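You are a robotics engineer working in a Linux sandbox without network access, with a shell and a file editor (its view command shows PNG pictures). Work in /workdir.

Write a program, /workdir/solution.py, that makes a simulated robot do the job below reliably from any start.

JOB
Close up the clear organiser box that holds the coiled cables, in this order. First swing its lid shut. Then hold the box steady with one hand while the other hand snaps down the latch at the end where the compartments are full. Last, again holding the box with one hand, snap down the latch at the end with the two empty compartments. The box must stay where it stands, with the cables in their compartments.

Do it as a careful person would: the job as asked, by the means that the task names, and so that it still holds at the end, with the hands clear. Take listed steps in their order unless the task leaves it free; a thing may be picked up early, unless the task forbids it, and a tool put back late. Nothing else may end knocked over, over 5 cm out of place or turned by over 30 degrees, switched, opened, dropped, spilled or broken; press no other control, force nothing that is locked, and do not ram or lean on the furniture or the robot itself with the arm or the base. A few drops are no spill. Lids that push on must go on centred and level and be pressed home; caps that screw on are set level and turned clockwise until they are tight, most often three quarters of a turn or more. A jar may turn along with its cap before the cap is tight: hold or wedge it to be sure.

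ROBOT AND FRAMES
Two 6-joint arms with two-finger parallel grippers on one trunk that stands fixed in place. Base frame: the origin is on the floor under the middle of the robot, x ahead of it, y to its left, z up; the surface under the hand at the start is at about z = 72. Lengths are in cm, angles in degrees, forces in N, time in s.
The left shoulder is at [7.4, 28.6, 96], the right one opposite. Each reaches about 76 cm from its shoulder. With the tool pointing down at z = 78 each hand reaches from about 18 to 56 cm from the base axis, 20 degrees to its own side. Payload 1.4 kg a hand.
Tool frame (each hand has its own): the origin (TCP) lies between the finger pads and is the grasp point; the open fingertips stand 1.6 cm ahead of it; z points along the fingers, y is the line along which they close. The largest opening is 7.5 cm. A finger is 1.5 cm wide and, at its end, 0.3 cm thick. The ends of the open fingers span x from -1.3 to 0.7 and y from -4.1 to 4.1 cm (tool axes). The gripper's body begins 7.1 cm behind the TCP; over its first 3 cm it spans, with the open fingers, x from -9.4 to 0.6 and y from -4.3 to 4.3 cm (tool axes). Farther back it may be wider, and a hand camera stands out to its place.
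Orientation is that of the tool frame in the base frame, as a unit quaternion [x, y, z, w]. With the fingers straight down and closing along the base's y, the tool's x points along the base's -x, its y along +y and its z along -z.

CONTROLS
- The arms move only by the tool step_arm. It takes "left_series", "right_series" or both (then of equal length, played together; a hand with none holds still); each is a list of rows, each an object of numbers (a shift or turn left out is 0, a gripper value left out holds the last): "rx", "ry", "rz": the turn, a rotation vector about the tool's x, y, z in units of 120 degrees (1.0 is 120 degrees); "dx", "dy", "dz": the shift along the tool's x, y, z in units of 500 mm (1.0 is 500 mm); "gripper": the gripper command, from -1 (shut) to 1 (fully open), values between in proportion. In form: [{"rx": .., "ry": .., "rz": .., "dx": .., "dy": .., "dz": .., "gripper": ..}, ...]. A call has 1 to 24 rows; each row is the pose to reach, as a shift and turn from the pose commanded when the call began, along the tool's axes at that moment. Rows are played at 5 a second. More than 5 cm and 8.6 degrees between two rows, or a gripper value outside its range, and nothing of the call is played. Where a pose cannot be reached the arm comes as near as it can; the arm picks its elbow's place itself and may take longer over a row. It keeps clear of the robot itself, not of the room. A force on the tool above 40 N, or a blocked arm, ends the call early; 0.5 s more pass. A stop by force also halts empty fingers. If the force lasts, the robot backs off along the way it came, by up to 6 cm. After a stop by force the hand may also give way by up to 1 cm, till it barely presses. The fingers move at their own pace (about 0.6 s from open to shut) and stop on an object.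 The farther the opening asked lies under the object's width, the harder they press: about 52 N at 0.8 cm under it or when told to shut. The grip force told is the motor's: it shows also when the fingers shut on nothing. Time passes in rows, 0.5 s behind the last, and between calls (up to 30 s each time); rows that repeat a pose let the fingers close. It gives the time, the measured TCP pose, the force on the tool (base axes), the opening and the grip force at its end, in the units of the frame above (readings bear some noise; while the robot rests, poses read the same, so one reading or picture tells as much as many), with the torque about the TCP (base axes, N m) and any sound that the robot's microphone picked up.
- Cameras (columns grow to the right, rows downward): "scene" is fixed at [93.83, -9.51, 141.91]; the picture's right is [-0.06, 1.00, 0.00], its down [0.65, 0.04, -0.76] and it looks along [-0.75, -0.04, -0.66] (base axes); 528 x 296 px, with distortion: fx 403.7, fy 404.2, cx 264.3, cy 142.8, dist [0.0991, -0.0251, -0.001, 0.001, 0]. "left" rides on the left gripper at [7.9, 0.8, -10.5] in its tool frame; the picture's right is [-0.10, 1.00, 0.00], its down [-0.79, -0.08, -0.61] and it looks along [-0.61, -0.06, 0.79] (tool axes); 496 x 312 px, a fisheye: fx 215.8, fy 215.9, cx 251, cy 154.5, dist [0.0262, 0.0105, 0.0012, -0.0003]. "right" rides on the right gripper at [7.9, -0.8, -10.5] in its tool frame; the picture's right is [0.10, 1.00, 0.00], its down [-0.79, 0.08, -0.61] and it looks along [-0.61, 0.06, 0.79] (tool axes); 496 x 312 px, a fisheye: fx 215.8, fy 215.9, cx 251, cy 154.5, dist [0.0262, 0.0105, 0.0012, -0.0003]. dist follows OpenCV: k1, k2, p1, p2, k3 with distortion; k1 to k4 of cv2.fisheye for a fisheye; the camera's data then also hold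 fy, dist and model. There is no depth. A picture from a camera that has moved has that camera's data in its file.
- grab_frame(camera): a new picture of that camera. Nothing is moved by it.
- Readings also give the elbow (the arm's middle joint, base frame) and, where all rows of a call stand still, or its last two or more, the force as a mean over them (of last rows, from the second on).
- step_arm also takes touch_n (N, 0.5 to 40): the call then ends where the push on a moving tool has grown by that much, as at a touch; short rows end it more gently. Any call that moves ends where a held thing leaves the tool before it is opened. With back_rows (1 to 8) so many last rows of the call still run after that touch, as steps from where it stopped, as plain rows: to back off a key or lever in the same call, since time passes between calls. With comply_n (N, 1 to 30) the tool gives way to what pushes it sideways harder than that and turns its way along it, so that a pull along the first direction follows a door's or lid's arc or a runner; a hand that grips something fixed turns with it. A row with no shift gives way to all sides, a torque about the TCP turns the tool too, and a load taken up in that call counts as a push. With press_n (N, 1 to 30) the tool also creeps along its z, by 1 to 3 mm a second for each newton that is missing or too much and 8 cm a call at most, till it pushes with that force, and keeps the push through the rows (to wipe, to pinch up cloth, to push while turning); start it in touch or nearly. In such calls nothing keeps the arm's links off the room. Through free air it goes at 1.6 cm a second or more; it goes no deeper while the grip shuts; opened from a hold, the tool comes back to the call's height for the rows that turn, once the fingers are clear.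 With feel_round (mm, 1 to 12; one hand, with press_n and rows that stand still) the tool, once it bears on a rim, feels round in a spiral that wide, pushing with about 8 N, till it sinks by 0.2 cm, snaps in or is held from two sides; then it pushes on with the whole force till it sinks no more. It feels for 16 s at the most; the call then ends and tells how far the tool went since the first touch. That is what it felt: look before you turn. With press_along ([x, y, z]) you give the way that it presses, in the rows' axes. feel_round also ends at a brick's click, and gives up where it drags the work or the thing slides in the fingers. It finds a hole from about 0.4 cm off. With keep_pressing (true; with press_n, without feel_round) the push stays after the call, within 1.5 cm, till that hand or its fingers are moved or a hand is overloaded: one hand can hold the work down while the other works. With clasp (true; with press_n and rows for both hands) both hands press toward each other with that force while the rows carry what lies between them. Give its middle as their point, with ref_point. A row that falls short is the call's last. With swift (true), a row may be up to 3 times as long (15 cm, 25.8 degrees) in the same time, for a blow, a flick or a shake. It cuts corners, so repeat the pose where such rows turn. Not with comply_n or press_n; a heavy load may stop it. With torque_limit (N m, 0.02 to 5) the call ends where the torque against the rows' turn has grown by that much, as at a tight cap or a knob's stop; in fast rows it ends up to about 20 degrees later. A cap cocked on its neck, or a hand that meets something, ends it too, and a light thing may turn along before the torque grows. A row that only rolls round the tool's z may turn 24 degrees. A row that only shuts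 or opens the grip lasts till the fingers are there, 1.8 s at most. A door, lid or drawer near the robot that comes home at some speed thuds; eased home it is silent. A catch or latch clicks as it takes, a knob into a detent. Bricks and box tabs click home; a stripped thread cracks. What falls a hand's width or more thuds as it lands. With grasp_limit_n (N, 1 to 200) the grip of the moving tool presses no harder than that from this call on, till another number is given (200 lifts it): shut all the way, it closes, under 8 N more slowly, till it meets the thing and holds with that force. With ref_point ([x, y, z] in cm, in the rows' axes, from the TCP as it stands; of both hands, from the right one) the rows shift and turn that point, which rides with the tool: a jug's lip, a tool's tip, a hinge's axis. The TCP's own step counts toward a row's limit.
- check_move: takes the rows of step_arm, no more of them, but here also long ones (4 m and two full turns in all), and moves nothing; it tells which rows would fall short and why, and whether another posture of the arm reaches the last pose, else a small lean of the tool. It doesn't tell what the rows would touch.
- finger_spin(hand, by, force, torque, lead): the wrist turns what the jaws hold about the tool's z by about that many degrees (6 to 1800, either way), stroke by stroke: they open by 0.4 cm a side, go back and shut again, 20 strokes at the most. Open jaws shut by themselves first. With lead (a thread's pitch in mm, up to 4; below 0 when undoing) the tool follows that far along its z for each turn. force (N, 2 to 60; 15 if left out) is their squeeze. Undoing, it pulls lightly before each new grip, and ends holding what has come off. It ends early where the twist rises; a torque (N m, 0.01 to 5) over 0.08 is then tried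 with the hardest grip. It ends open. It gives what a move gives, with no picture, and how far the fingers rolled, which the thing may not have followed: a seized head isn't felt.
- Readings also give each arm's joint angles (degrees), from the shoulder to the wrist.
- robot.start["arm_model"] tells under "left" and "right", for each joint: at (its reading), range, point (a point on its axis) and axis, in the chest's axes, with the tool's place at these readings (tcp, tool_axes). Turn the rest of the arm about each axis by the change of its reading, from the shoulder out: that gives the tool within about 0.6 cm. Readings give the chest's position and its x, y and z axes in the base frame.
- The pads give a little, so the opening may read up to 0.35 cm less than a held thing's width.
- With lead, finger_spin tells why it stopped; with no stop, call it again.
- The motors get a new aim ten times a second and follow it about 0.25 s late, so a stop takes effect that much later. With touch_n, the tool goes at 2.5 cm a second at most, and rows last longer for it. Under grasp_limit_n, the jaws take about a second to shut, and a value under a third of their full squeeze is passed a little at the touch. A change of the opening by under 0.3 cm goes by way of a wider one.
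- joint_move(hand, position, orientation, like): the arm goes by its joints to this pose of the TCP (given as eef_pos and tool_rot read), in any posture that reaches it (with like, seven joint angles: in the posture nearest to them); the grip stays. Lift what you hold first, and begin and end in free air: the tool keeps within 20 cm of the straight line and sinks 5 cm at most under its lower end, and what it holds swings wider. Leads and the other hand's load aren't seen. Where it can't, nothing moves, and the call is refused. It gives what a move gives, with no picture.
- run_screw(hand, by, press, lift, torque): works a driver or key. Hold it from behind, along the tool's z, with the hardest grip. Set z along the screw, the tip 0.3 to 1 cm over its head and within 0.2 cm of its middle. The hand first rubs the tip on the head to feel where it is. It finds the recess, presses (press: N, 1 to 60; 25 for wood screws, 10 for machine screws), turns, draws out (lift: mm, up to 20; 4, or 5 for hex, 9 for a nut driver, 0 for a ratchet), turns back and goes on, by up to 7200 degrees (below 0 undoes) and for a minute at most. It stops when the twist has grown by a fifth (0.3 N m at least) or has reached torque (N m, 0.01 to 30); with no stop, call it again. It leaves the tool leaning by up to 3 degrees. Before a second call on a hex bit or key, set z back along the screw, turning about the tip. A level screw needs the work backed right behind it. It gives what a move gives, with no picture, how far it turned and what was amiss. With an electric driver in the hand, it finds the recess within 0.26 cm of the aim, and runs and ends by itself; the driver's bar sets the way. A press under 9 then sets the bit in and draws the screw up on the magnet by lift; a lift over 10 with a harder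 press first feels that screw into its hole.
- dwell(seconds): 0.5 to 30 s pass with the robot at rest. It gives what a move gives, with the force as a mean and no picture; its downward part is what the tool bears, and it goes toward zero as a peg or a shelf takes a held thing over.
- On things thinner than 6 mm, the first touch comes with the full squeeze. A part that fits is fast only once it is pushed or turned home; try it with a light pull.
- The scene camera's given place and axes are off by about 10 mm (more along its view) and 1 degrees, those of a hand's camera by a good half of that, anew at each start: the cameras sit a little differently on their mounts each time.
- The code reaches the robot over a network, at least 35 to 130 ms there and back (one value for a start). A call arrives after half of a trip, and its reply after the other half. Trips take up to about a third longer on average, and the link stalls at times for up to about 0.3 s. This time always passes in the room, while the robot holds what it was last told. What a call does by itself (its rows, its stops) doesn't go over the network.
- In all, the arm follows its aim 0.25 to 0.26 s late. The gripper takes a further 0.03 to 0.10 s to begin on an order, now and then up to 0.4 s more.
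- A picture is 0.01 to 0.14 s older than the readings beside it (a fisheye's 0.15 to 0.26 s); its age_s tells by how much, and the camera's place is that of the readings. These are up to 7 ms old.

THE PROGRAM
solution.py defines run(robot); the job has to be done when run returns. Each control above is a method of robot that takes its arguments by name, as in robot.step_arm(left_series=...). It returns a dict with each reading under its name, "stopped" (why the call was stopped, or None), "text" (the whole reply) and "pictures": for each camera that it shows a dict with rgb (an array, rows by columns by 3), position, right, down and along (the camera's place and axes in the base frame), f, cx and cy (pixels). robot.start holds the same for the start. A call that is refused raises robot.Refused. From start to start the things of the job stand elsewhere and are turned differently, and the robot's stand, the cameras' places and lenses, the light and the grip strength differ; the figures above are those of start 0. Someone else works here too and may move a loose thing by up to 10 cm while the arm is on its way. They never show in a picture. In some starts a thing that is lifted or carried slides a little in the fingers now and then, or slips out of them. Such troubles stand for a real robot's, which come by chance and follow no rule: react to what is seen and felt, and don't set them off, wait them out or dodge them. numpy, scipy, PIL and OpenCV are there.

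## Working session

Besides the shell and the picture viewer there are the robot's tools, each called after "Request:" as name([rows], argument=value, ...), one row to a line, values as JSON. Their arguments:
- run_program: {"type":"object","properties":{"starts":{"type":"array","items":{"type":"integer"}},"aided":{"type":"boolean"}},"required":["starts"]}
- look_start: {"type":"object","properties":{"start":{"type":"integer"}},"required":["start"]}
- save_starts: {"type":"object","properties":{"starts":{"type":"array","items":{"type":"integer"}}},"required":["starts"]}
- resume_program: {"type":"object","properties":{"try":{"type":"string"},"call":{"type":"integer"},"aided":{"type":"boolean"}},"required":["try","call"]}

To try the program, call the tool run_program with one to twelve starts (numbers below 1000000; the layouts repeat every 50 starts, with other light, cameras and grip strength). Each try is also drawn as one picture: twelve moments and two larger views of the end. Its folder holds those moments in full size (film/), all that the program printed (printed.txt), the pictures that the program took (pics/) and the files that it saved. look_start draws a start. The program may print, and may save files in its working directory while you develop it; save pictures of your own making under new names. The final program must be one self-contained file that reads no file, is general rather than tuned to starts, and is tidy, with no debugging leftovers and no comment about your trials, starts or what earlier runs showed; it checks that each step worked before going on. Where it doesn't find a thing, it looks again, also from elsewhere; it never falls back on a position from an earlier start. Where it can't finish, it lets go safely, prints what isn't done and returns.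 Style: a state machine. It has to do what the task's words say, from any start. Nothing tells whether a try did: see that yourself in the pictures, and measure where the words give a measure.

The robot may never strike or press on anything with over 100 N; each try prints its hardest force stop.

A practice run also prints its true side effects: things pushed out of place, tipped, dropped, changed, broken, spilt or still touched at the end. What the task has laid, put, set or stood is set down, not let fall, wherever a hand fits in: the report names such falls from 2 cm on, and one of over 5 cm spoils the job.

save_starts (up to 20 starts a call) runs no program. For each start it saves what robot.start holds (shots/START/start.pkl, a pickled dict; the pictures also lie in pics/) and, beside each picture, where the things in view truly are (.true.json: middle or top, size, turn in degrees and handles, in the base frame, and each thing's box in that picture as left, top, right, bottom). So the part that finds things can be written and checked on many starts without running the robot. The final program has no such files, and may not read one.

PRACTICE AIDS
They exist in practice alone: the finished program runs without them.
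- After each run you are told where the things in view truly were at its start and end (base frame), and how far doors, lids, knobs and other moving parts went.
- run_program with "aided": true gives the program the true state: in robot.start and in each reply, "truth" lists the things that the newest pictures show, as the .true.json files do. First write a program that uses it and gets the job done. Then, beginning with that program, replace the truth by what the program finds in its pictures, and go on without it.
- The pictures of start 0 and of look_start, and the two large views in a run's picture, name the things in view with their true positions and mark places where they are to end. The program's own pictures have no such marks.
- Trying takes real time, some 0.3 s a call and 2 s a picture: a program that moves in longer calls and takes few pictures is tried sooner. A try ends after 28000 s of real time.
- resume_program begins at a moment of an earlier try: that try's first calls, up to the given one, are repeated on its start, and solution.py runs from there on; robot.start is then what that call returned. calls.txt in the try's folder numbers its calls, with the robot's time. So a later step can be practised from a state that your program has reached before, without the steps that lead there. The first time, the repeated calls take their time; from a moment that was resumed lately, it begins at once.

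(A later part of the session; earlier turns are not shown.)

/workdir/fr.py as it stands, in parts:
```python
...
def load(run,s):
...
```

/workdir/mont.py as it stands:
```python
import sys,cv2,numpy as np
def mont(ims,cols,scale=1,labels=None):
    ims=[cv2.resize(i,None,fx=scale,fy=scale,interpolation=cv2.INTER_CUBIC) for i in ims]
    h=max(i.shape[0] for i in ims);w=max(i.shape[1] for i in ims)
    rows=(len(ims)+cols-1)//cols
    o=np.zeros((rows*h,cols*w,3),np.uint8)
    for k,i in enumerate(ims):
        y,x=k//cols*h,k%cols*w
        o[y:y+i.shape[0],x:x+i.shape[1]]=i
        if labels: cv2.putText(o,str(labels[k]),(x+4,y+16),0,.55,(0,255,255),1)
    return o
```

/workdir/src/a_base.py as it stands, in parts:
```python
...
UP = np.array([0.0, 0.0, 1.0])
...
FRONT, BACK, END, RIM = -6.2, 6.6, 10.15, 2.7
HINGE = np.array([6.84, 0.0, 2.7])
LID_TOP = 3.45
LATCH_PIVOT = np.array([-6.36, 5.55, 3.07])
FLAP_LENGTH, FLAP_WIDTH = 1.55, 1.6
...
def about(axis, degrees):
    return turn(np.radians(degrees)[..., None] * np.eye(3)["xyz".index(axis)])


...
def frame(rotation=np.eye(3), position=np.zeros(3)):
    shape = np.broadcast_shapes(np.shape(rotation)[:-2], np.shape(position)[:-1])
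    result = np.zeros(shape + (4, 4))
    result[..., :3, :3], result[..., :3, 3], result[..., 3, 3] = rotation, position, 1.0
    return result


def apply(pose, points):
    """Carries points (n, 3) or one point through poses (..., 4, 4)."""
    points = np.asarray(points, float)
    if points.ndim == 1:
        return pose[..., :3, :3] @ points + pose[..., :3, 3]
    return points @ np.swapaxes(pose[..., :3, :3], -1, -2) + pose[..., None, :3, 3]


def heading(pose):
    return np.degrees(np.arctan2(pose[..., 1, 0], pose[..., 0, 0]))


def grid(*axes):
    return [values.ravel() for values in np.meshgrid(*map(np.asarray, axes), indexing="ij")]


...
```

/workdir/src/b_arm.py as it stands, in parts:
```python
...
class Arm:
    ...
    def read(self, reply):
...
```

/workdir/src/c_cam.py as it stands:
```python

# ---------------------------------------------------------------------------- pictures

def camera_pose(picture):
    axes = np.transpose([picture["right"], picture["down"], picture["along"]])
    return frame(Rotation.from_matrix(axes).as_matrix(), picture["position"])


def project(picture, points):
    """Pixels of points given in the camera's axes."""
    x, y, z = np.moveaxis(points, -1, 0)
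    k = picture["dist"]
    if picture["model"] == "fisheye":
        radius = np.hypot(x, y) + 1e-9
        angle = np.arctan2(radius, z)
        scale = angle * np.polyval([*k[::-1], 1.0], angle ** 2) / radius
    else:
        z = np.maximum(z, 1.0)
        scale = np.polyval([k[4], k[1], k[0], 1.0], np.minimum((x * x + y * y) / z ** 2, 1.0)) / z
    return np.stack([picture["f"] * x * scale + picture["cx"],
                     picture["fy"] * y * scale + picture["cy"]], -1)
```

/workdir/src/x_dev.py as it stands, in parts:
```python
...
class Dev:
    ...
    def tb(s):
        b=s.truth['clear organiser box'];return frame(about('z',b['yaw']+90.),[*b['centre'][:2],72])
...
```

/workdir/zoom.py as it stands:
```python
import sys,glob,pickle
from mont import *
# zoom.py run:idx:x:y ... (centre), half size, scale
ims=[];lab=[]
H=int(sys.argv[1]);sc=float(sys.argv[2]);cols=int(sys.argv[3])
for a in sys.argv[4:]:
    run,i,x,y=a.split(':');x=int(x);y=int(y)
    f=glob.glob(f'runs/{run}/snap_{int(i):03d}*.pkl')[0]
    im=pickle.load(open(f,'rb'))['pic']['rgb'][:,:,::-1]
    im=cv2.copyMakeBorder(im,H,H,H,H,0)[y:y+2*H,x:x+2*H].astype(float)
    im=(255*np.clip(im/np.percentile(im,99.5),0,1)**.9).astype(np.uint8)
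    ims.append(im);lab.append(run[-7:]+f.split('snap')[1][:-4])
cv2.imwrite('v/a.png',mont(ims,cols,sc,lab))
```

View /workdir/v/a.png

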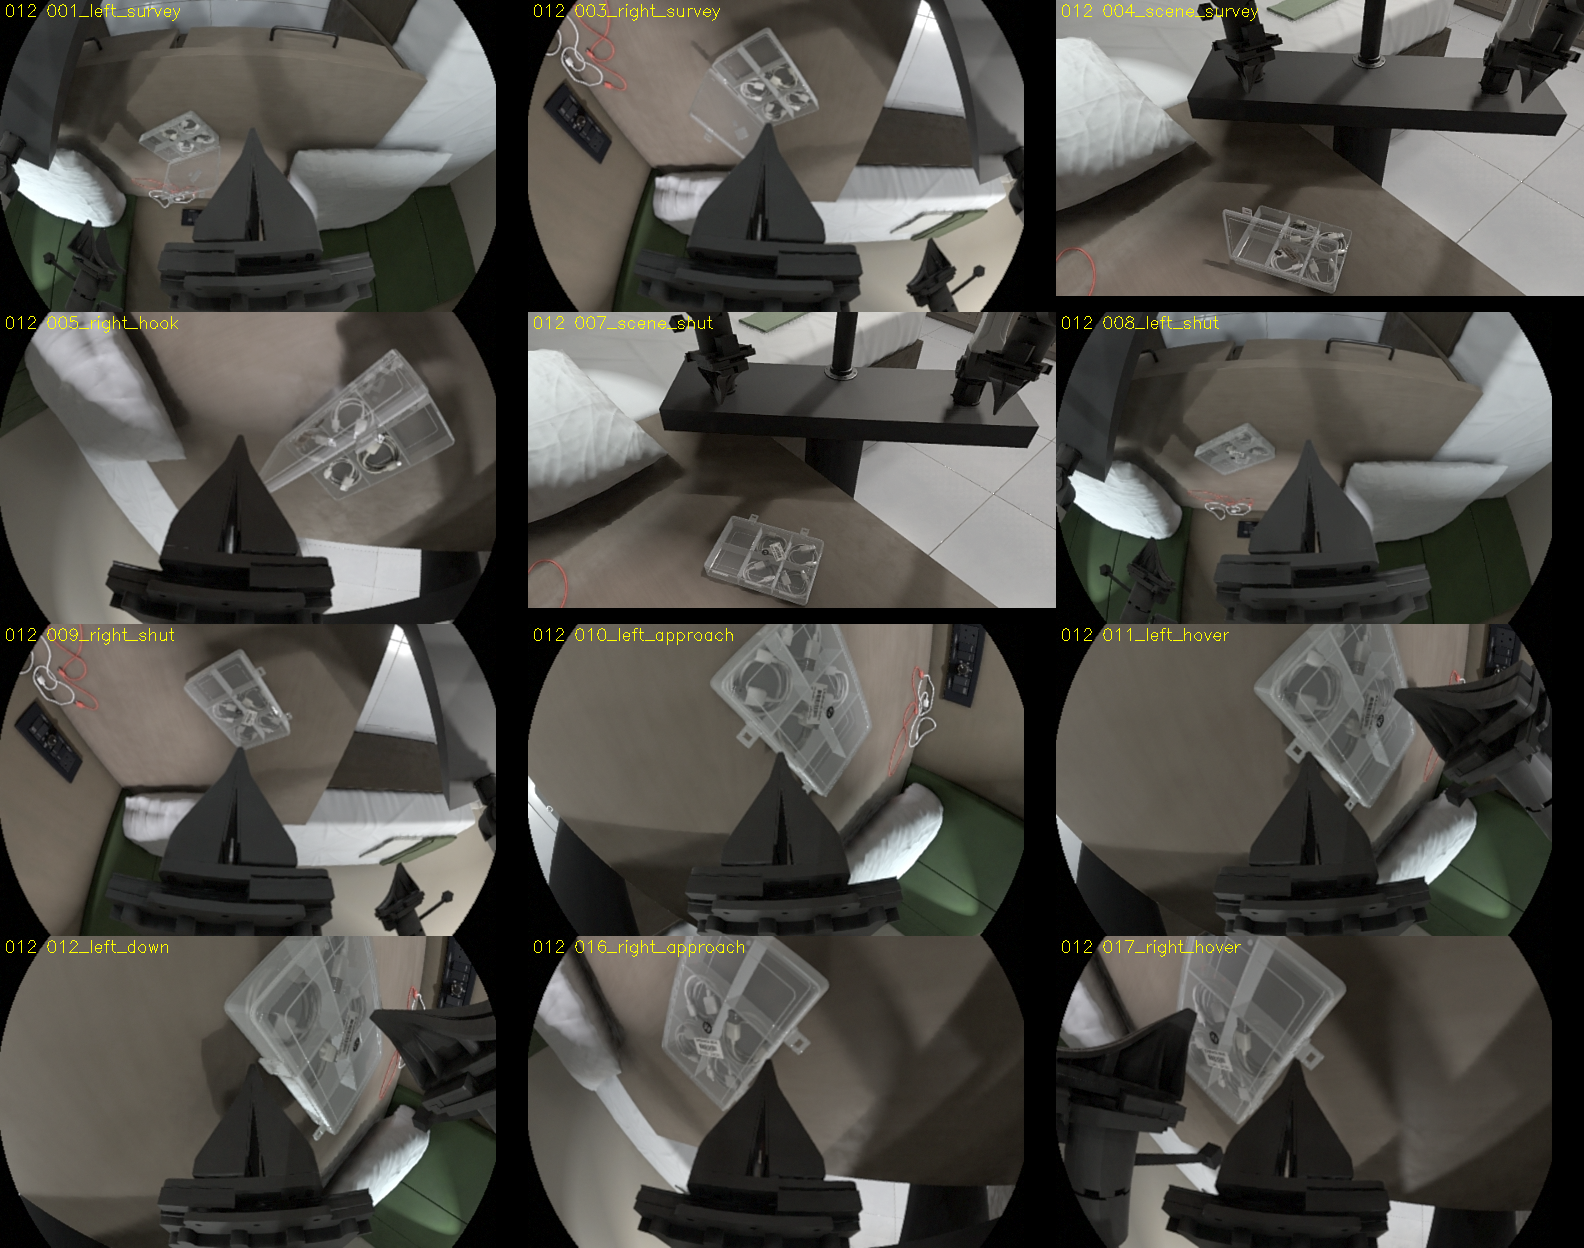

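```bash
cd /workdir; cat > t.py <<'EOF'
import pickle
from mont import *
ims=[(255*(pickle.load(open(f'shots/{s}/start.pkl','rb'))['pictures']['scene']['rgb'][:,:,::-1]/255.)**.8).astype(np.uint8) for s in range(0,40,2)]
cv2.imwrite('v/a.png',mont(ims,4,.75,list(range(0,40,2))))
EOF
python t.py
```

```text
(no output)
```

View /workdir/v/a.png

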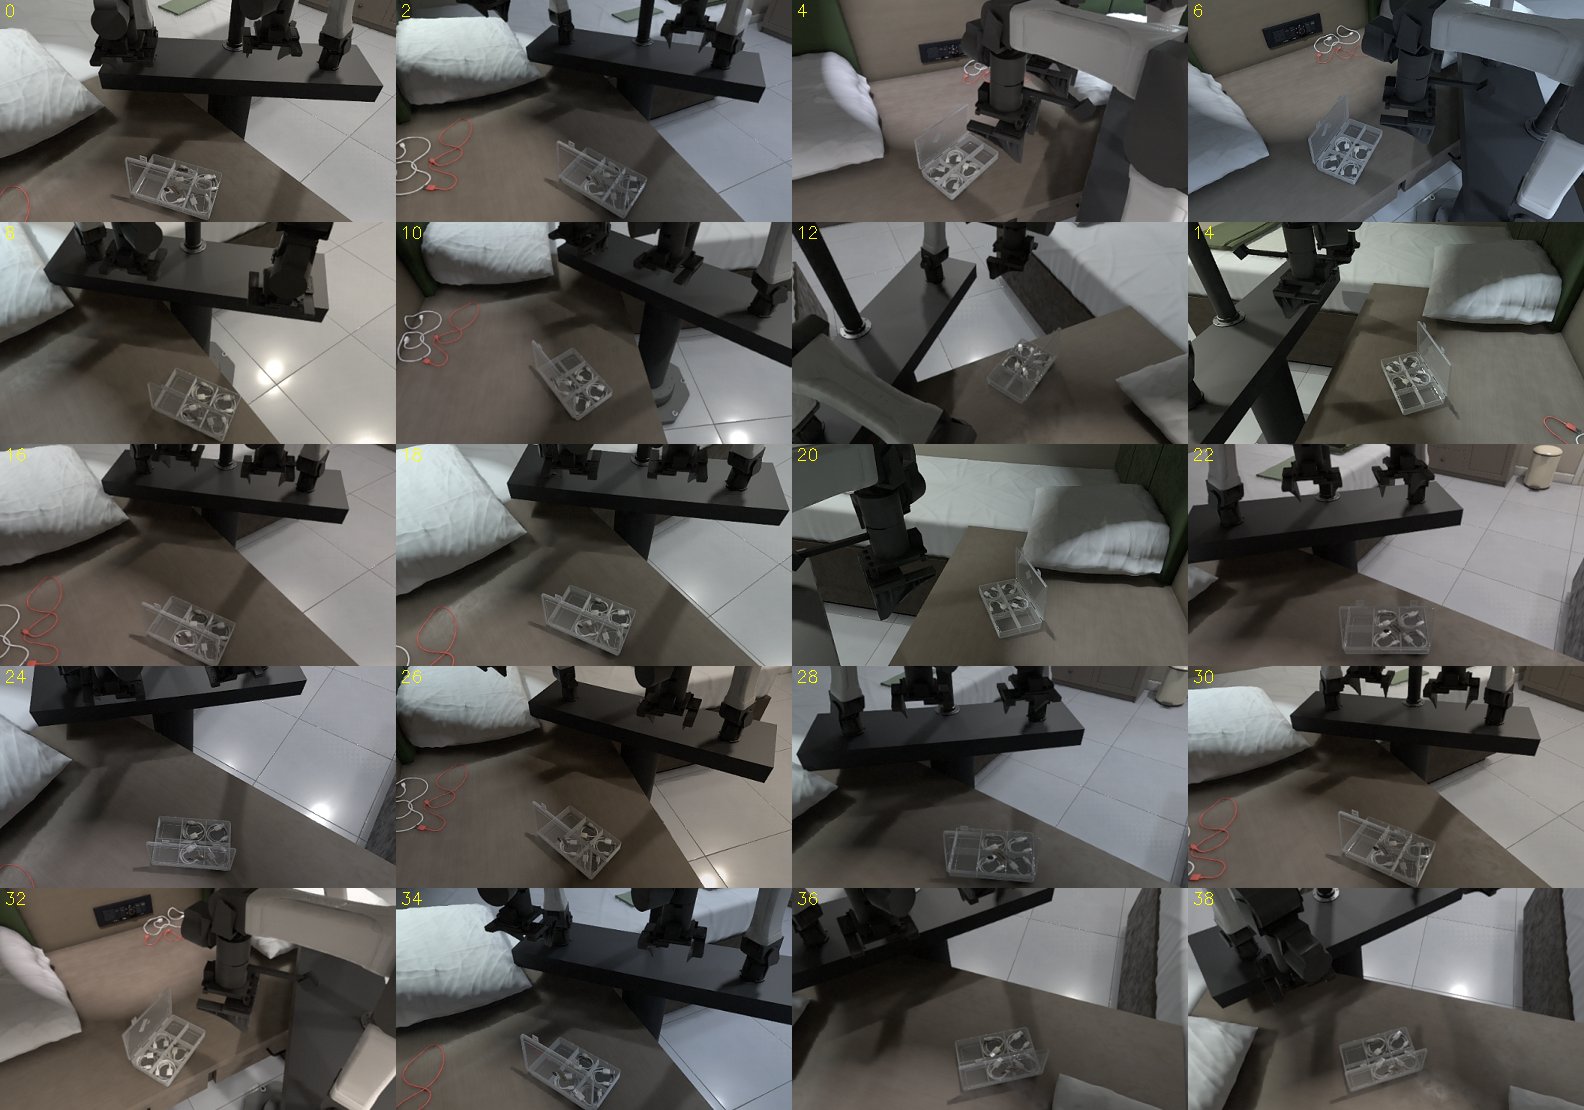

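```bash
cd /workdir; python zoom.py 110 3.5 2 012_start0:10:260:100 012_start0:16:220:100 012_start0:5:360:110 012_start0:12:310:105
```

```text
(no output)
```

View /workdir/v/a.png

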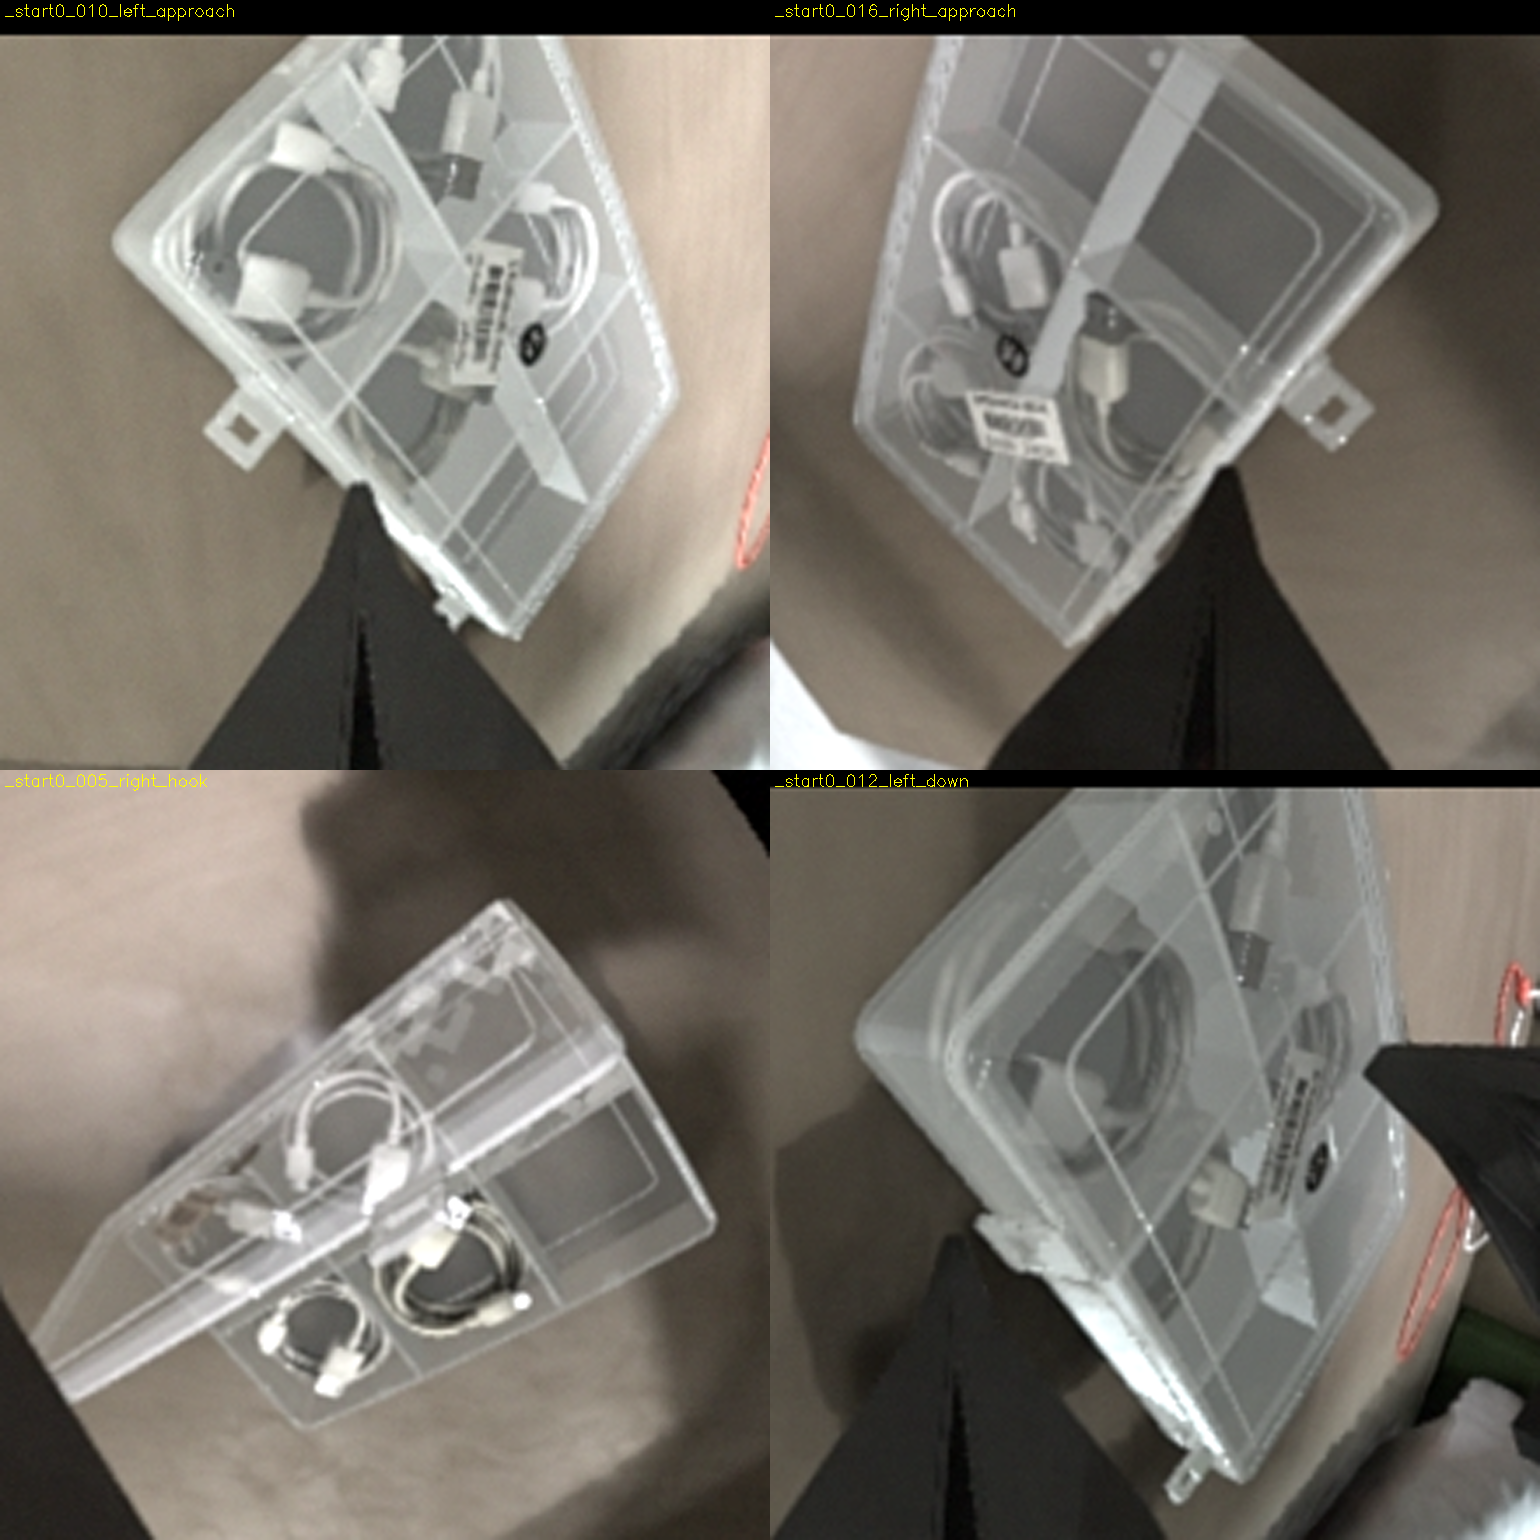

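```bash
cd /workdir; python - <<'EOF'
import json,pickle
for t in json.load(open('shots/0/pics/000_scene.true.json'))['things']:
    if 'organiser' in t['name']: print(t)
d=pickle.load(open('runs/012_start0/snap_010_left_approach.pkl','rb'))
for k,t in d['truth'].items():
    if 'organiser' in k: print(t)
print({k:v for k,v in d['pic'].items() if k!='rgb'})
EOF
cat > src/d_see.py <<'EOF'

class Edges:
    """Samples along straight edges. Each edge is (start, end, ways into the faces it bounds)."""

    def __init__(self, edges, spacing):
        points, tangents, fins = [], [], []
        for start, end, *ways in edges:
            along = np.subtract(end, start, dtype=float)
            count = max(1, round(np.linalg.norm(along) / spacing))
            points += [start + along * (i + 0.5) / count for i in range(count)]
            tangents += [along / np.linalg.norm(along)] * count
            fins += [[*ways, np.zeros(3)][:2]] * count
        self.points, tangents = np.array(points), np.array(tangents)
        self.pairs = np.float32([*self.points, *(self.points + 0.1 * tangents)])
        self.normals = np.cross(fins, tangents[:, None]).reshape(-1, 3)
        self.levels = (self.normals * np.repeat(self.points, 2, axis=0)).sum(-1)


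def ring(front, back, end, z, wall, plate, corner=0.6):
    """The edges of a level rectangle that bounds walls (1 above it, -1 below) and a plate."""
    x, y, z_way = np.eye(3)
    edges = [([u, corner - end, z], [u, end - corner, z], wall * z_way, plate * way)
             for u, way in ((front, x), (back, -x))]
    return edges + [([front + corner, v, z], [back - corner, v, z], wall * z_way, plate * way)
                    for v, way in ((-end, y), (end, -y))]


def body_edges():
    edges = ring(FRONT, BACK, END, FLOOR, 1, 1) + ring(FRONT, BACK, END, RIM, -1, 0)
    for z, way in ((FLOOR, UP), (RIM, -UP)):
        edges += [([FRONT, v, z], [BACK, v, z], way) for v in (-DIVIDER, DIVIDER)]
        edges += [([SPINE, -END, z], [SPINE, END, z], way)]
    return edges


def lid_edges():
    return (ring(LID_FRONT, LID_BACK, LID_END, LID_TOP, -1, 1)
            + ring(LID_FRONT, LID_BACK, LID_END, LID_SKIRT, 1, 0))


def flap_edges():
    """A latch's flap with its window, hanging straight down from its pivot."""
    y, z = np.eye(3)[1:]
    edges = []
    for half, top, bottom, way in ((FLAP_WIDTH / 2, -0.2, -FLAP_LENGTH, 1), (*WINDOW, -1)):
        edges += [([0, v, top], [0, v, bottom], -np.sign(v) * way * y) for v in (-half, half)]
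        edges += [([0, -half, bottom], [0, half, bottom], way * z)]
    return edges + [([0, -half, top], [0, half, top], z)]


def lid_frame(angle):
    rotation = about("y", angle)
    return frame(rotation, HINGE - rotation @ HINGE)


def flap_frame(end, angle):
    return frame(about("y", angle), LATCH_PIVOT * [1, end, 1])


class View:
    """One picture, prepared for matching edges that are paler on their inner side."""

    def __init__(self, picture, paleness=None):
        self.picture, self.camera = picture, camera_pose(picture)
        red, green, blue = np.log(np.float32(picture["rgb"]) + 6).transpose(2, 0, 1)
        redness = cv2.GaussianBlur(red - (green + blue) / 2, (0, 0), 0.8)
        self.brightness, self.paleness = green, green - 2 * redness
        self.slopes = {}

    def slope(self, blur):
        if blur not in self.slopes:
            smooth = cv2.GaussianBlur(self.paleness, (0, 0), blur)
            slope = np.dstack(np.gradient(smooth)[::-1]) * np.hypot(blur, 1.0)
            slope /= np.hypot(np.linalg.norm(slope, axis=-1, keepdims=True), G0)
            self.slopes[blur] = np.float32(slope)
        return self.slopes[blur]

    def support(self, edges, poses, blur):
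        """How well the picture bears out these edges at poses (n, 4, 4) in the camera's axes."""
        pixels, ahead = np.split(project(self.picture, apply(np.float32(poses), edges.pairs)), 2, axis=1)
        slope = cv2.remap(self.slope(blur), np.ascontiguousarray(pixels), None, cv2.INTER_LINEAR)
        dx, dy = np.moveaxis(ahead - pixels, -1, 0)
        across = (slope[..., 0] * dy - slope[..., 1] * dx) / (np.hypot(dx, dy) + 1e-6)
        eye = -np.einsum("nij,ni->nj", poses[:, :3, :3], poses[:, :3, 3])
        faces = np.sign(edges.levels - eye @ edges.normals.T)
        layers = faces[:, 0::2] + faces[:, 1::2]
        return (layers * across * np.abs(across) ** POW).sum(-1)
G0=0.05;POW=1
FLOOR,DIVIDER,SPINE=0.05,3.35,0.2
LID_FRONT,LID_BACK,LID_END,LID_SKIRT=-6.3,6.7,10.25,2.6
WINDOW=(0.33,-0.65,-1.2)
EOF
python - <<'EOF'
import re
s=open('/workdir/src/c_cam.py').read()
s=s.replace("scale = angle * np.polyval([*k[::-1], 1.0], angle ** 2) / radius","scale = angle * series(k, angle * angle) / radius")
s=s.replace("scale = np.polyval([k[4], k[1], k[0], 1.0], np.minimum((x * x + y * y) / z ** 2, 1.0)) / z","scale = series(k[:2], np.minimum((x * x + y * y) / (z * z), 1.0)) / z")
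s=s.replace('''def project(''','''def series(coefficients, value):
    """1 + c0 v + c1 v^2 + ..."""
    total = 0.0
    for coefficient in coefficients[::-1]:
        total = (total + float(coefficient)) * value
    return 1.0 + total


def project(''')
open('/workdir/src/c_cam.py','w').write(s)
EOF
cat > vlib.py <<'EOF'
import pickle,json,sys,time,types,glob
for f in('a_base','c_cam','d_see'): exec(open(f'/workdir/src/{f}.py').read())
from mont import mont
np.set_printoptions(precision=2,suppress=True,linewidth=200)
def truebox(s):
    T={}
    for c in ['scene','left','right']:
        for t in json.load(open(f'shots/{s}/pics/000_{c}.true.json'))['things']: T.setdefault(t['name'],t)
    return tbox(T),T['organiser box lid']['now']
def tbox(T):
    b=T['clear organiser box'];return frame(about('z',b['yaw']+90.),[*b['centre'][:2],72])
def draw(view,parts,scale=3,crop=True,half=None):
    im=view.picture['rgb'][:,:,::-1].astype(float);pts=np.concatenate([project(view.picture,apply(p,e.points)) for e,p in parts])
    c=np.clip((pts.min(0)+pts.max(0))/2,0,[495,311]).astype(int);h=half or 80
    im=cv2.copyMakeBorder(im,h,h,h,h,0)[c[1]:c[1]+2*h,c[0]:c[0]+2*h]
    im=(255*np.clip(im/np.percentile(im,99.5),0,1)**.9).astype(np.uint8);im=cv2.resize(im,None,fx=scale,fy=scale,interpolation=cv2.INTER_CUBIC)
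    for k,(e,p) in enumerate(parts):
        for q in project(view.picture,apply(p,e.points)):
            cv2.circle(im,tuple(np.round(((q-c+h+.5)*scale-.5)*4).astype(int).tolist()),4,[(0,0,255),(0,200,0),(255,0,0),(255,0,255)][k%4],-1,cv2.LINE_AA,2)
    return im
EOF
cat > t1.py <<'EOF'
exec(open('vlib.py').read())
B,Ld=Edges(body_edges(),2.5),Edges(lid_edges(),2.5);print(len(B.points),len(Ld.points))
x,y,h=grid(np.arange(27,80,1.5),np.arange(-33,34,1.5),np.arange(-75,76,7.5))
H=frame(about('z',h),np.c_[x,y,np.full_like(x,72)])
for s in range(0,40):
    v=View(pickle.load(open(f'shots/{s}/start.pkl','rb'))['pictures']['scene']);tb,lid=truebox(s);t0=time.time()
    P=np.linalg.inv(v.camera)@H
    sc=np.concatenate([v.support(B,p,2.5)+v.support(Ld,p@lid_frame(86.),2.5) for p in np.array_split(P,20)])
    i=sc.argmax();far=np.hypot(x-x[i],y-y[i])>10;near=(np.hypot(x-x[i],y-y[i])>3)|(abs(h-h[i])>15)
    print(s,H[i,:2,3]-tb[:2,3],h[i]-heading(tb).round(),sc[i].round(1),sc[near].max().round(1),sc[far].max().round(1),round(time.time()-t0,1))
EOF
python t1.py
```

```text
{'name': 'organiser box lid', 'centre': [53.7, -16.9, 81.3], 'handles': [[53.0, -16.7, 87.7]], 'moves': 'turns', 'axis': [0.26, 0.97, 0.0], 'pivot': [53.5, -16.9, 74.7], 'now': 86.3, 'shut_open': [0.0, 200.0], 'box': [166, 209, 283, 291]}
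{'name': 'clear organiser box', 'centre': [46.9, -15.1, 73.3], 'size': [20.3, 13.2, 2.7], 'yaw': -105.0, 'tilt': 0, 'foot_top_z': [72.0, 74.7], 'box': [176, 205, 296, 294]}
{'name': 'organiser box lid', 'centre': [47.1, -15.2, 75.3], 'handles': [[40.9, -13.5, 75.1]], 'moves': 'turns', 'axis': [0.26, 0.97, 0.0], 'pivot': [53.5, -16.9, 74.7], 'now': -0.0, 'shut_open': [0.0, 200.0]}
{'name': 'clear organiser box', 'centre': [46.9, -15.1, 73.3], 'size': [20.3, 13.2, 2.7], 'yaw': -105.0, 'tilt': 0, 'foot_top_z': [72.0, 74.7]}
{'name': 'right organiser box latch', 'centre': [38.5, -18.7, 75.0], 'handles': [[37.8, -18.5, 75.1]], 'moves': 'turns', 'axis': [0.26, 0.97, 0.0], 'pivot': [39.2, -18.9, 75.1], 'now': 88.0, 'shut_open': [0.0, 110.0]}
{'name': 'left organiser box latch', 'centre': [41.4, -7.9, 75.0], 'handles': [[40.7, -7.7, 75.1]], 'moves': 'turns', 'axis': [0.26, 0.97, 0.0], 'pivot': [42.1, -8.0, 75.1], 'now': 88.0, 'shut_open': [0.0, 110.0]}
{'position': array([41.52,  2.67, 89.48]), 'right': array([ 0.4731, -0.6107,  0.6349]), 'down': array([-0.8744, -0.2369,  0.4236]), 'along': array([-0.1083, -0.7556, -0.6461]), 'f': 215.8, 'cx': 251.0, 'cy': 154.5, 'fy': 215.9, 'dist': array([ 0.0262,  0.0105,  0.0012, -0.0003]), 'model': 'fisheye', 'age_s': 0.224}
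88 52Traceback (most recent call last):
  File "/workdir/t1.py", line 8, in <module>
    sc=np.concatenate([v.support(B,p,2.5)+v.support(Ld,p@lid_frame(86.),2.5) for p in np.array_split(P,20)])
                       ~~~~~~~~~^^^^^^^^^
  File "<string>", line 81, in support
cv2.error: OpenCV(4.12.0) /io/opencv/modules/imgproc/src/imgwarp.cpp:1821: error: (-215:Assertion failed) ((map1.type() == CV_32FC2 || map1.type() == CV_16SC2) && map2.empty()) || (map1.type() == CV_32FC1 && map2.type() == CV_32FC1) in function 'remap'
```

```bash
cd /workdir; python - <<'EOF'
s=open('src/c_cam.py').read()
s=s.replace('''    return np.stack([picture["f"] * x * scale + picture["cx"],
                     picture["fy"] * y * scale + picture["cy"]], -1)''','''    fx, fy, cx, cy = (float(picture[name]) for name in ("f", "fy", "cx", "cy"))
    return np.stack([fx * x * scale + cx, fy * y * scale + cy], -1)''')
open('src/c_cam.py','w').write(s)
s=open('src/d_see.py').read()
s=s.replace("apply(np.float32(poses), edges.pairs)","np.float32(apply(poses, edges.pairs))")
open('src/d_see.py','w').write(s)
EOF
python t1.py
```

```text
88 52
0 [-1.9 -8.9] 0.0 46.6 46.0 41.9 1.3
1 [-2.4 -2.7] 0.0 32.9 31.5 31.5 1.0
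2 [-4.4 -3.4] 90.0 51.2 49.0 46.1 0.8
3 [-0.1 -0.9] 0.0 52.8 33.9 30.7 1.2
4 [-2.8  0.4] 0.0 46.8 43.3 34.0 0.8
5 [-3.5 -1.9] 90.0 51.1 43.6 35.3 1.5
6 [0.5 0.1] 0.0 43.7 38.1 25.0 1.7
7 [-0.2 -1.1] 0.0 46.7 36.0 30.8 1.2
8 [-1.9 -2. ] 0.0 44.9 36.3 36.3 1.0
9 [-1.9  0.5] 0.0 68.0 45.1 33.0 1.0
10 [-3.5 -0.9] 0.0 44.2 41.9 35.8 1.1
11 [-3.   3.5] 0.0 33.1 29.5 22.5 1.1
12 [ 0.7 -0.1] 0.0 41.9 36.3 25.7 1.1
13 [-1.5 -0.6] 0.0 59.3 52.1 30.5 1.1
14 [0.1 0.7] 0.0 68.9 44.5 28.7 1.6
15 [0.7 0.1] 0.0 51.0 37.0 30.9 1.5
16 [-2.2 -2.8] 0.0 59.3 47.5 38.0 1.1
17 [-0.7 -1.7] 0.0 64.5 37.4 28.1 1.1
18 [-4.  -3.5] 0.0 53.1 49.9 32.8 1.1
19 [ 1.7 -3.7] 0.0 64.0 37.7 25.2 1.1
20 [-0.2  1.8] 0.0 54.3 36.2 24.2 1.0
21 [0.2 0.4] 0.0 47.8 34.7 26.9 1.1
22 [-2.2 -3.2] 0.0 41.7 34.5 33.7 1.2
23 [ 0.4 -1.7] 0.0 71.5 59.2 34.3 1.1
24 [-1. -2.] 0.0 55.9 44.0 36.0 1.0
25 [-1.7 -1.1] 0.0 67.9 52.7 34.7 0.9
26 [-1.6  0.9] 0.0 82.8 66.5 48.4 1.2
27 [-0.3  0.7] 0.0 55.2 52.4 37.6 1.0
28 [-2.1 -3.3] 0.0 42.9 38.9 28.8 1.1
29 [ 1.2 -2.1] 0.0 64.3 46.1 34.1 1.0
30 [-4.7 -5.2] 0.0 46.9 44.5 40.9 1.1
31 [ 0.2 -1.6] 0.0 60.5 42.5 34.0 1.2
32 [-1.9  1.4] 0.0 48.7 38.8 29.9 1.1
33 [ 0.  -0.5] 0.0 50.5 49.3 39.1 1.0
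34 [1.1 0.5] 0.0 54.1 43.6 34.5 1.4
35 [-0.4  1. ] 0.0 60.9 40.4 40.4 1.0
36 [-1.8 -0.9] 0.0 58.6 36.3 26.1 1.1
37 [0.6 0.4] 0.0 68.8 43.3 35.6 0.9
38 [-1.7 -2.6] 0.0 70.2 38.4 32.9 1.1
39 [2.  1.4] 0.0 61.0 38.5 30.5 1.1
```

```bash
cd /workdir; cat > t2.py <<'EOF'
exec(open('vlib.py').read())
ims=[]
for s in (0,1,2,5,11,30):
    v=View(pickle.load(open(f'shots/{s}/start.pkl','rb'))['pictures']['scene']);tb,lid=truebox(s)
    c=project(v.picture,apply(np.linalg.inv(v.camera)@tb,[0,0,5.])).astype(int)
    cr=lambda im:cv2.copyMakeBorder(im,99,99,99,99,1)[c[1]+99-60:c[1]+99+60,c[0]+99-85:c[0]+99+85]
    def nm(a):
        a=cr(a);lo,hi=np.percentile(a,[2,99]);return cv2.cvtColor((255*np.clip((a-lo)/(hi-lo),0,1)).astype(np.uint8),cv2.COLOR_GRAY2BGR)
    ims+=[cr(v.picture['rgb'][:,:,::-1].copy()),nm(v.brightness),nm(v.paleness-v.brightness),nm(v.paleness)]
    print(s,np.percentile(cr(v.paleness-v.brightness),[2,50,99]),np.percentile(cr(v.brightness),[2,50,99]))
cv2.imwrite('v/a.png',mont(ims,4,2))
EOF
python t2.py
```

```text
0 [-0.52 -0.34 -0.06] [3.18 4.16 4.96]
1 [-0.45 -0.21 -0.06] [3.56 4.26 5.06]
2 [-0.34 -0.15  0.21] [3.47 3.99 4.65]
5 [-0.57 -0.31 -0.11] [2.89 4.08 4.94]
11 [-0.33 -0.2   0.05] [2.71 4.42 5.13]
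30 [-0.49 -0.3  -0.06] [3.37 4.08 4.69]
```

View /workdir/v/a.png

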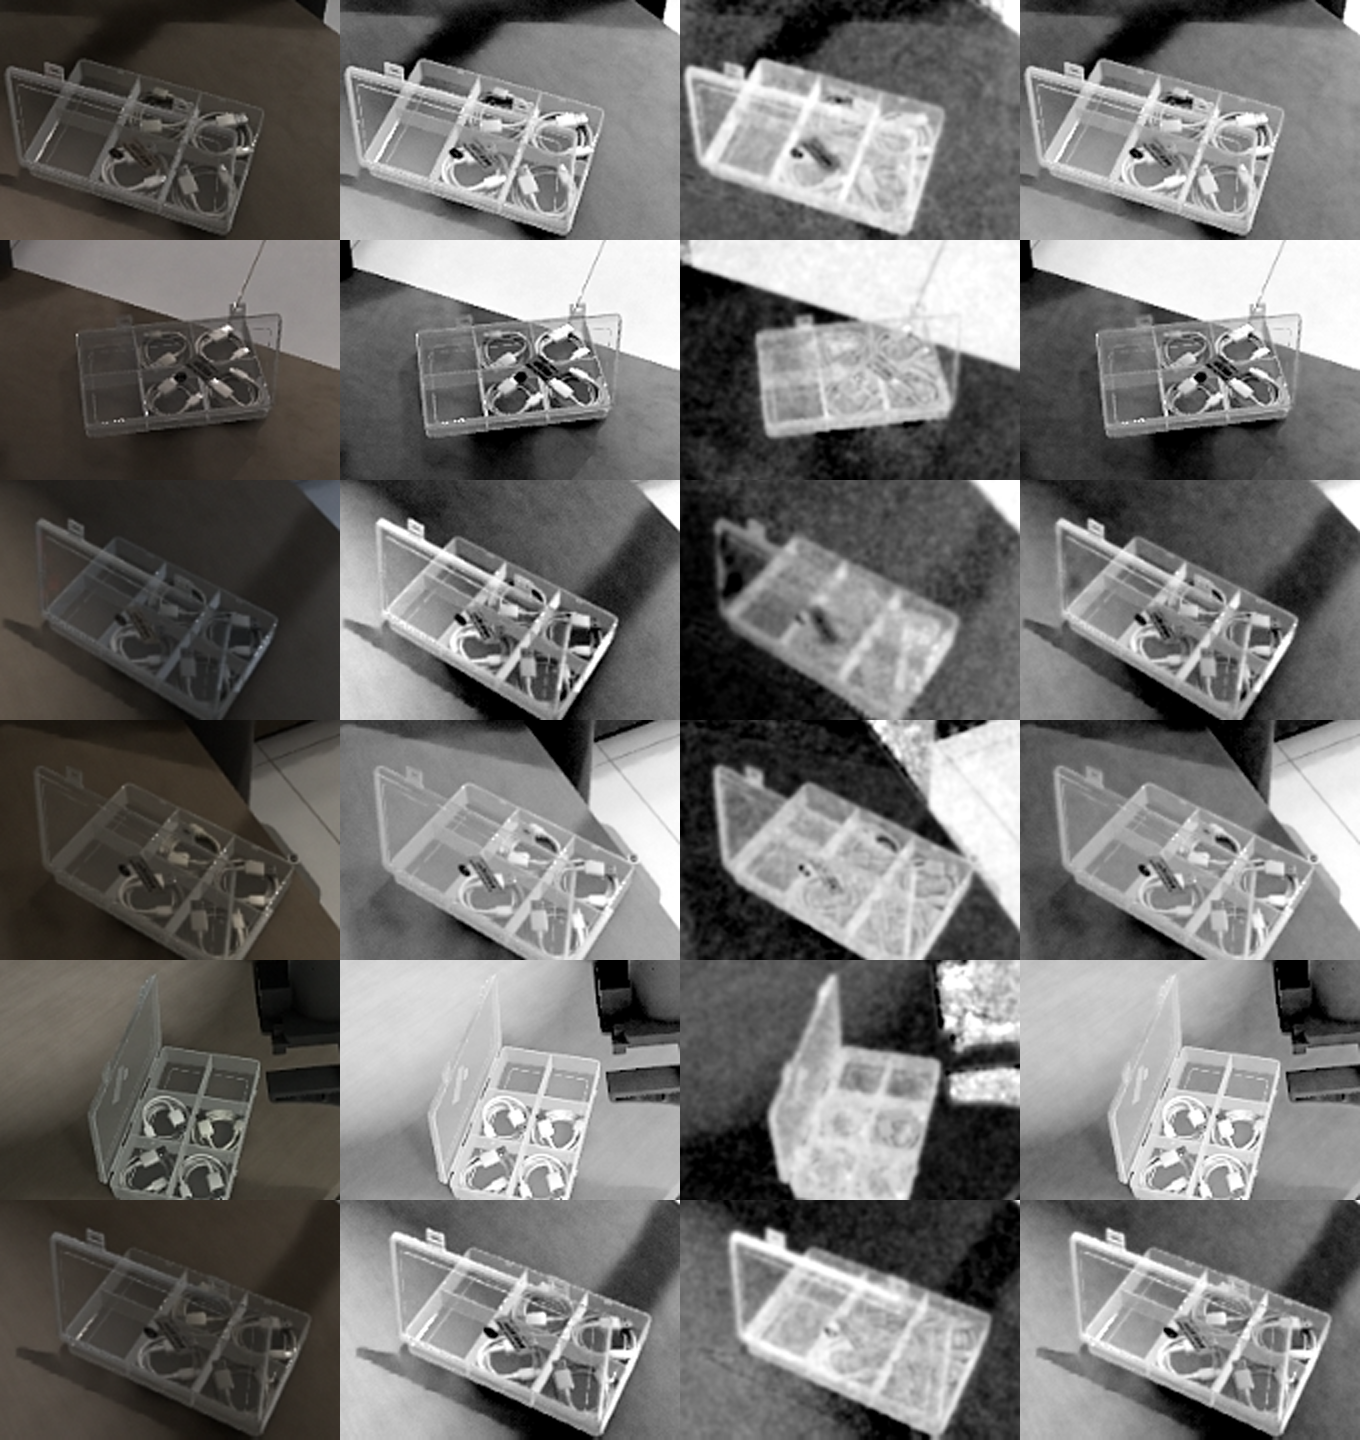

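```bash
cd /workdir; cat > t1.py <<'EOF'
exec(open('vlib.py').read())
B,Ld=Edges(body_edges(),2.5),Edges(lid_edges(),2.5)
x,y,h=grid(np.arange(30,78,1.5),np.arange(-27,28,1.5),np.arange(-75,76,7.5))
H=frame(about('z',h),np.c_[x,y,np.full_like(x,72)])
for wb,g0,POW,blur in eval(sys.argv[1]):
  out=[];G0=g0
  for s in list(range(0,40,2))+[1,5,11]:
    v=View(pickle.load(open(f'shots/{s}/start.pkl','rb'))['pictures']['scene']);tb,lid=truebox(s);t0=time.time()
    v.paleness=v.paleness-v.brightness*(1-wb)
    P=np.linalg.inv(v.camera)@H
    sc=np.concatenate([v.support(B,p,blur)+v.support(Ld,p@lid_frame(86.),blur) for p in np.array_split(P,40)])
    good=(np.hypot(x-tb[0,3],y-tb[1,3])<5.5)&(abs(h-heading(tb))<12)
    i=np.where(good,sc,-99).argmax();far=(np.hypot(x-x[i],y-y[i])>5)|(abs(h-h[i])>25)
    out.append(sc[i]/sc[far].max())
  out=np.array(out);print(wb,g0,POW,blur,np.sort(out)[:6],out.mean().round(2),flush=True)
EOF
(python t1.py "[(0,.02,1,2),(0,.04,1,2),(0,.04,0,2),(0,.04,2,2),(0,.02,2,2),(0,.02,4,2)]" > o1 & python t1.py "[(.15,.04,1,2),(.3,.04,1,2),(0,.04,1,1.4),(0,.04,1,3),(0,.08,1,2),(.15,.03,3,1.5)]" > o2; wait; cat o1 o2)
```

```text
0 0.02 1 2 [0.95 1.   1.01 1.05 1.24 1.26] 1.47
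0 0.04 1 2 [0.91 1.03 1.11 1.19 1.24 1.25] 1.44
0 0.04 0 2 [0.93 0.95 1.01 1.07 1.19 1.24] 1.44
0 0.04 2 2 [0.87 0.95 1.01 1.01 1.13 1.15] 1.36
0 0.02 2 2 [0.94 1.02 1.05 1.16 1.19 1.28] 1.48
0 0.02 4 2 [0.93 1.05 1.06 1.12 1.19 1.24] 1.43
0.15 0.04 1 2 [0.94 0.94 0.97 1.04 1.05 1.06] 1.37
0.3 0.04 1 2 [0.94 0.94 0.96 0.97 0.99 1.01] 1.32
0 0.04 1 1.4 [0.75 0.95 1.   1.01 1.02 1.06] 1.36
0 0.04 1 3 [1.05 1.21 1.29 1.32 1.33 1.34] 1.53
0 0.08 1 2 [0.79 0.8  0.84 0.98 1.02 1.02] 1.27
0.15 0.03 3 1.5 [0.72 0.85 1.   1.   1.01 1.04] 1.26
```

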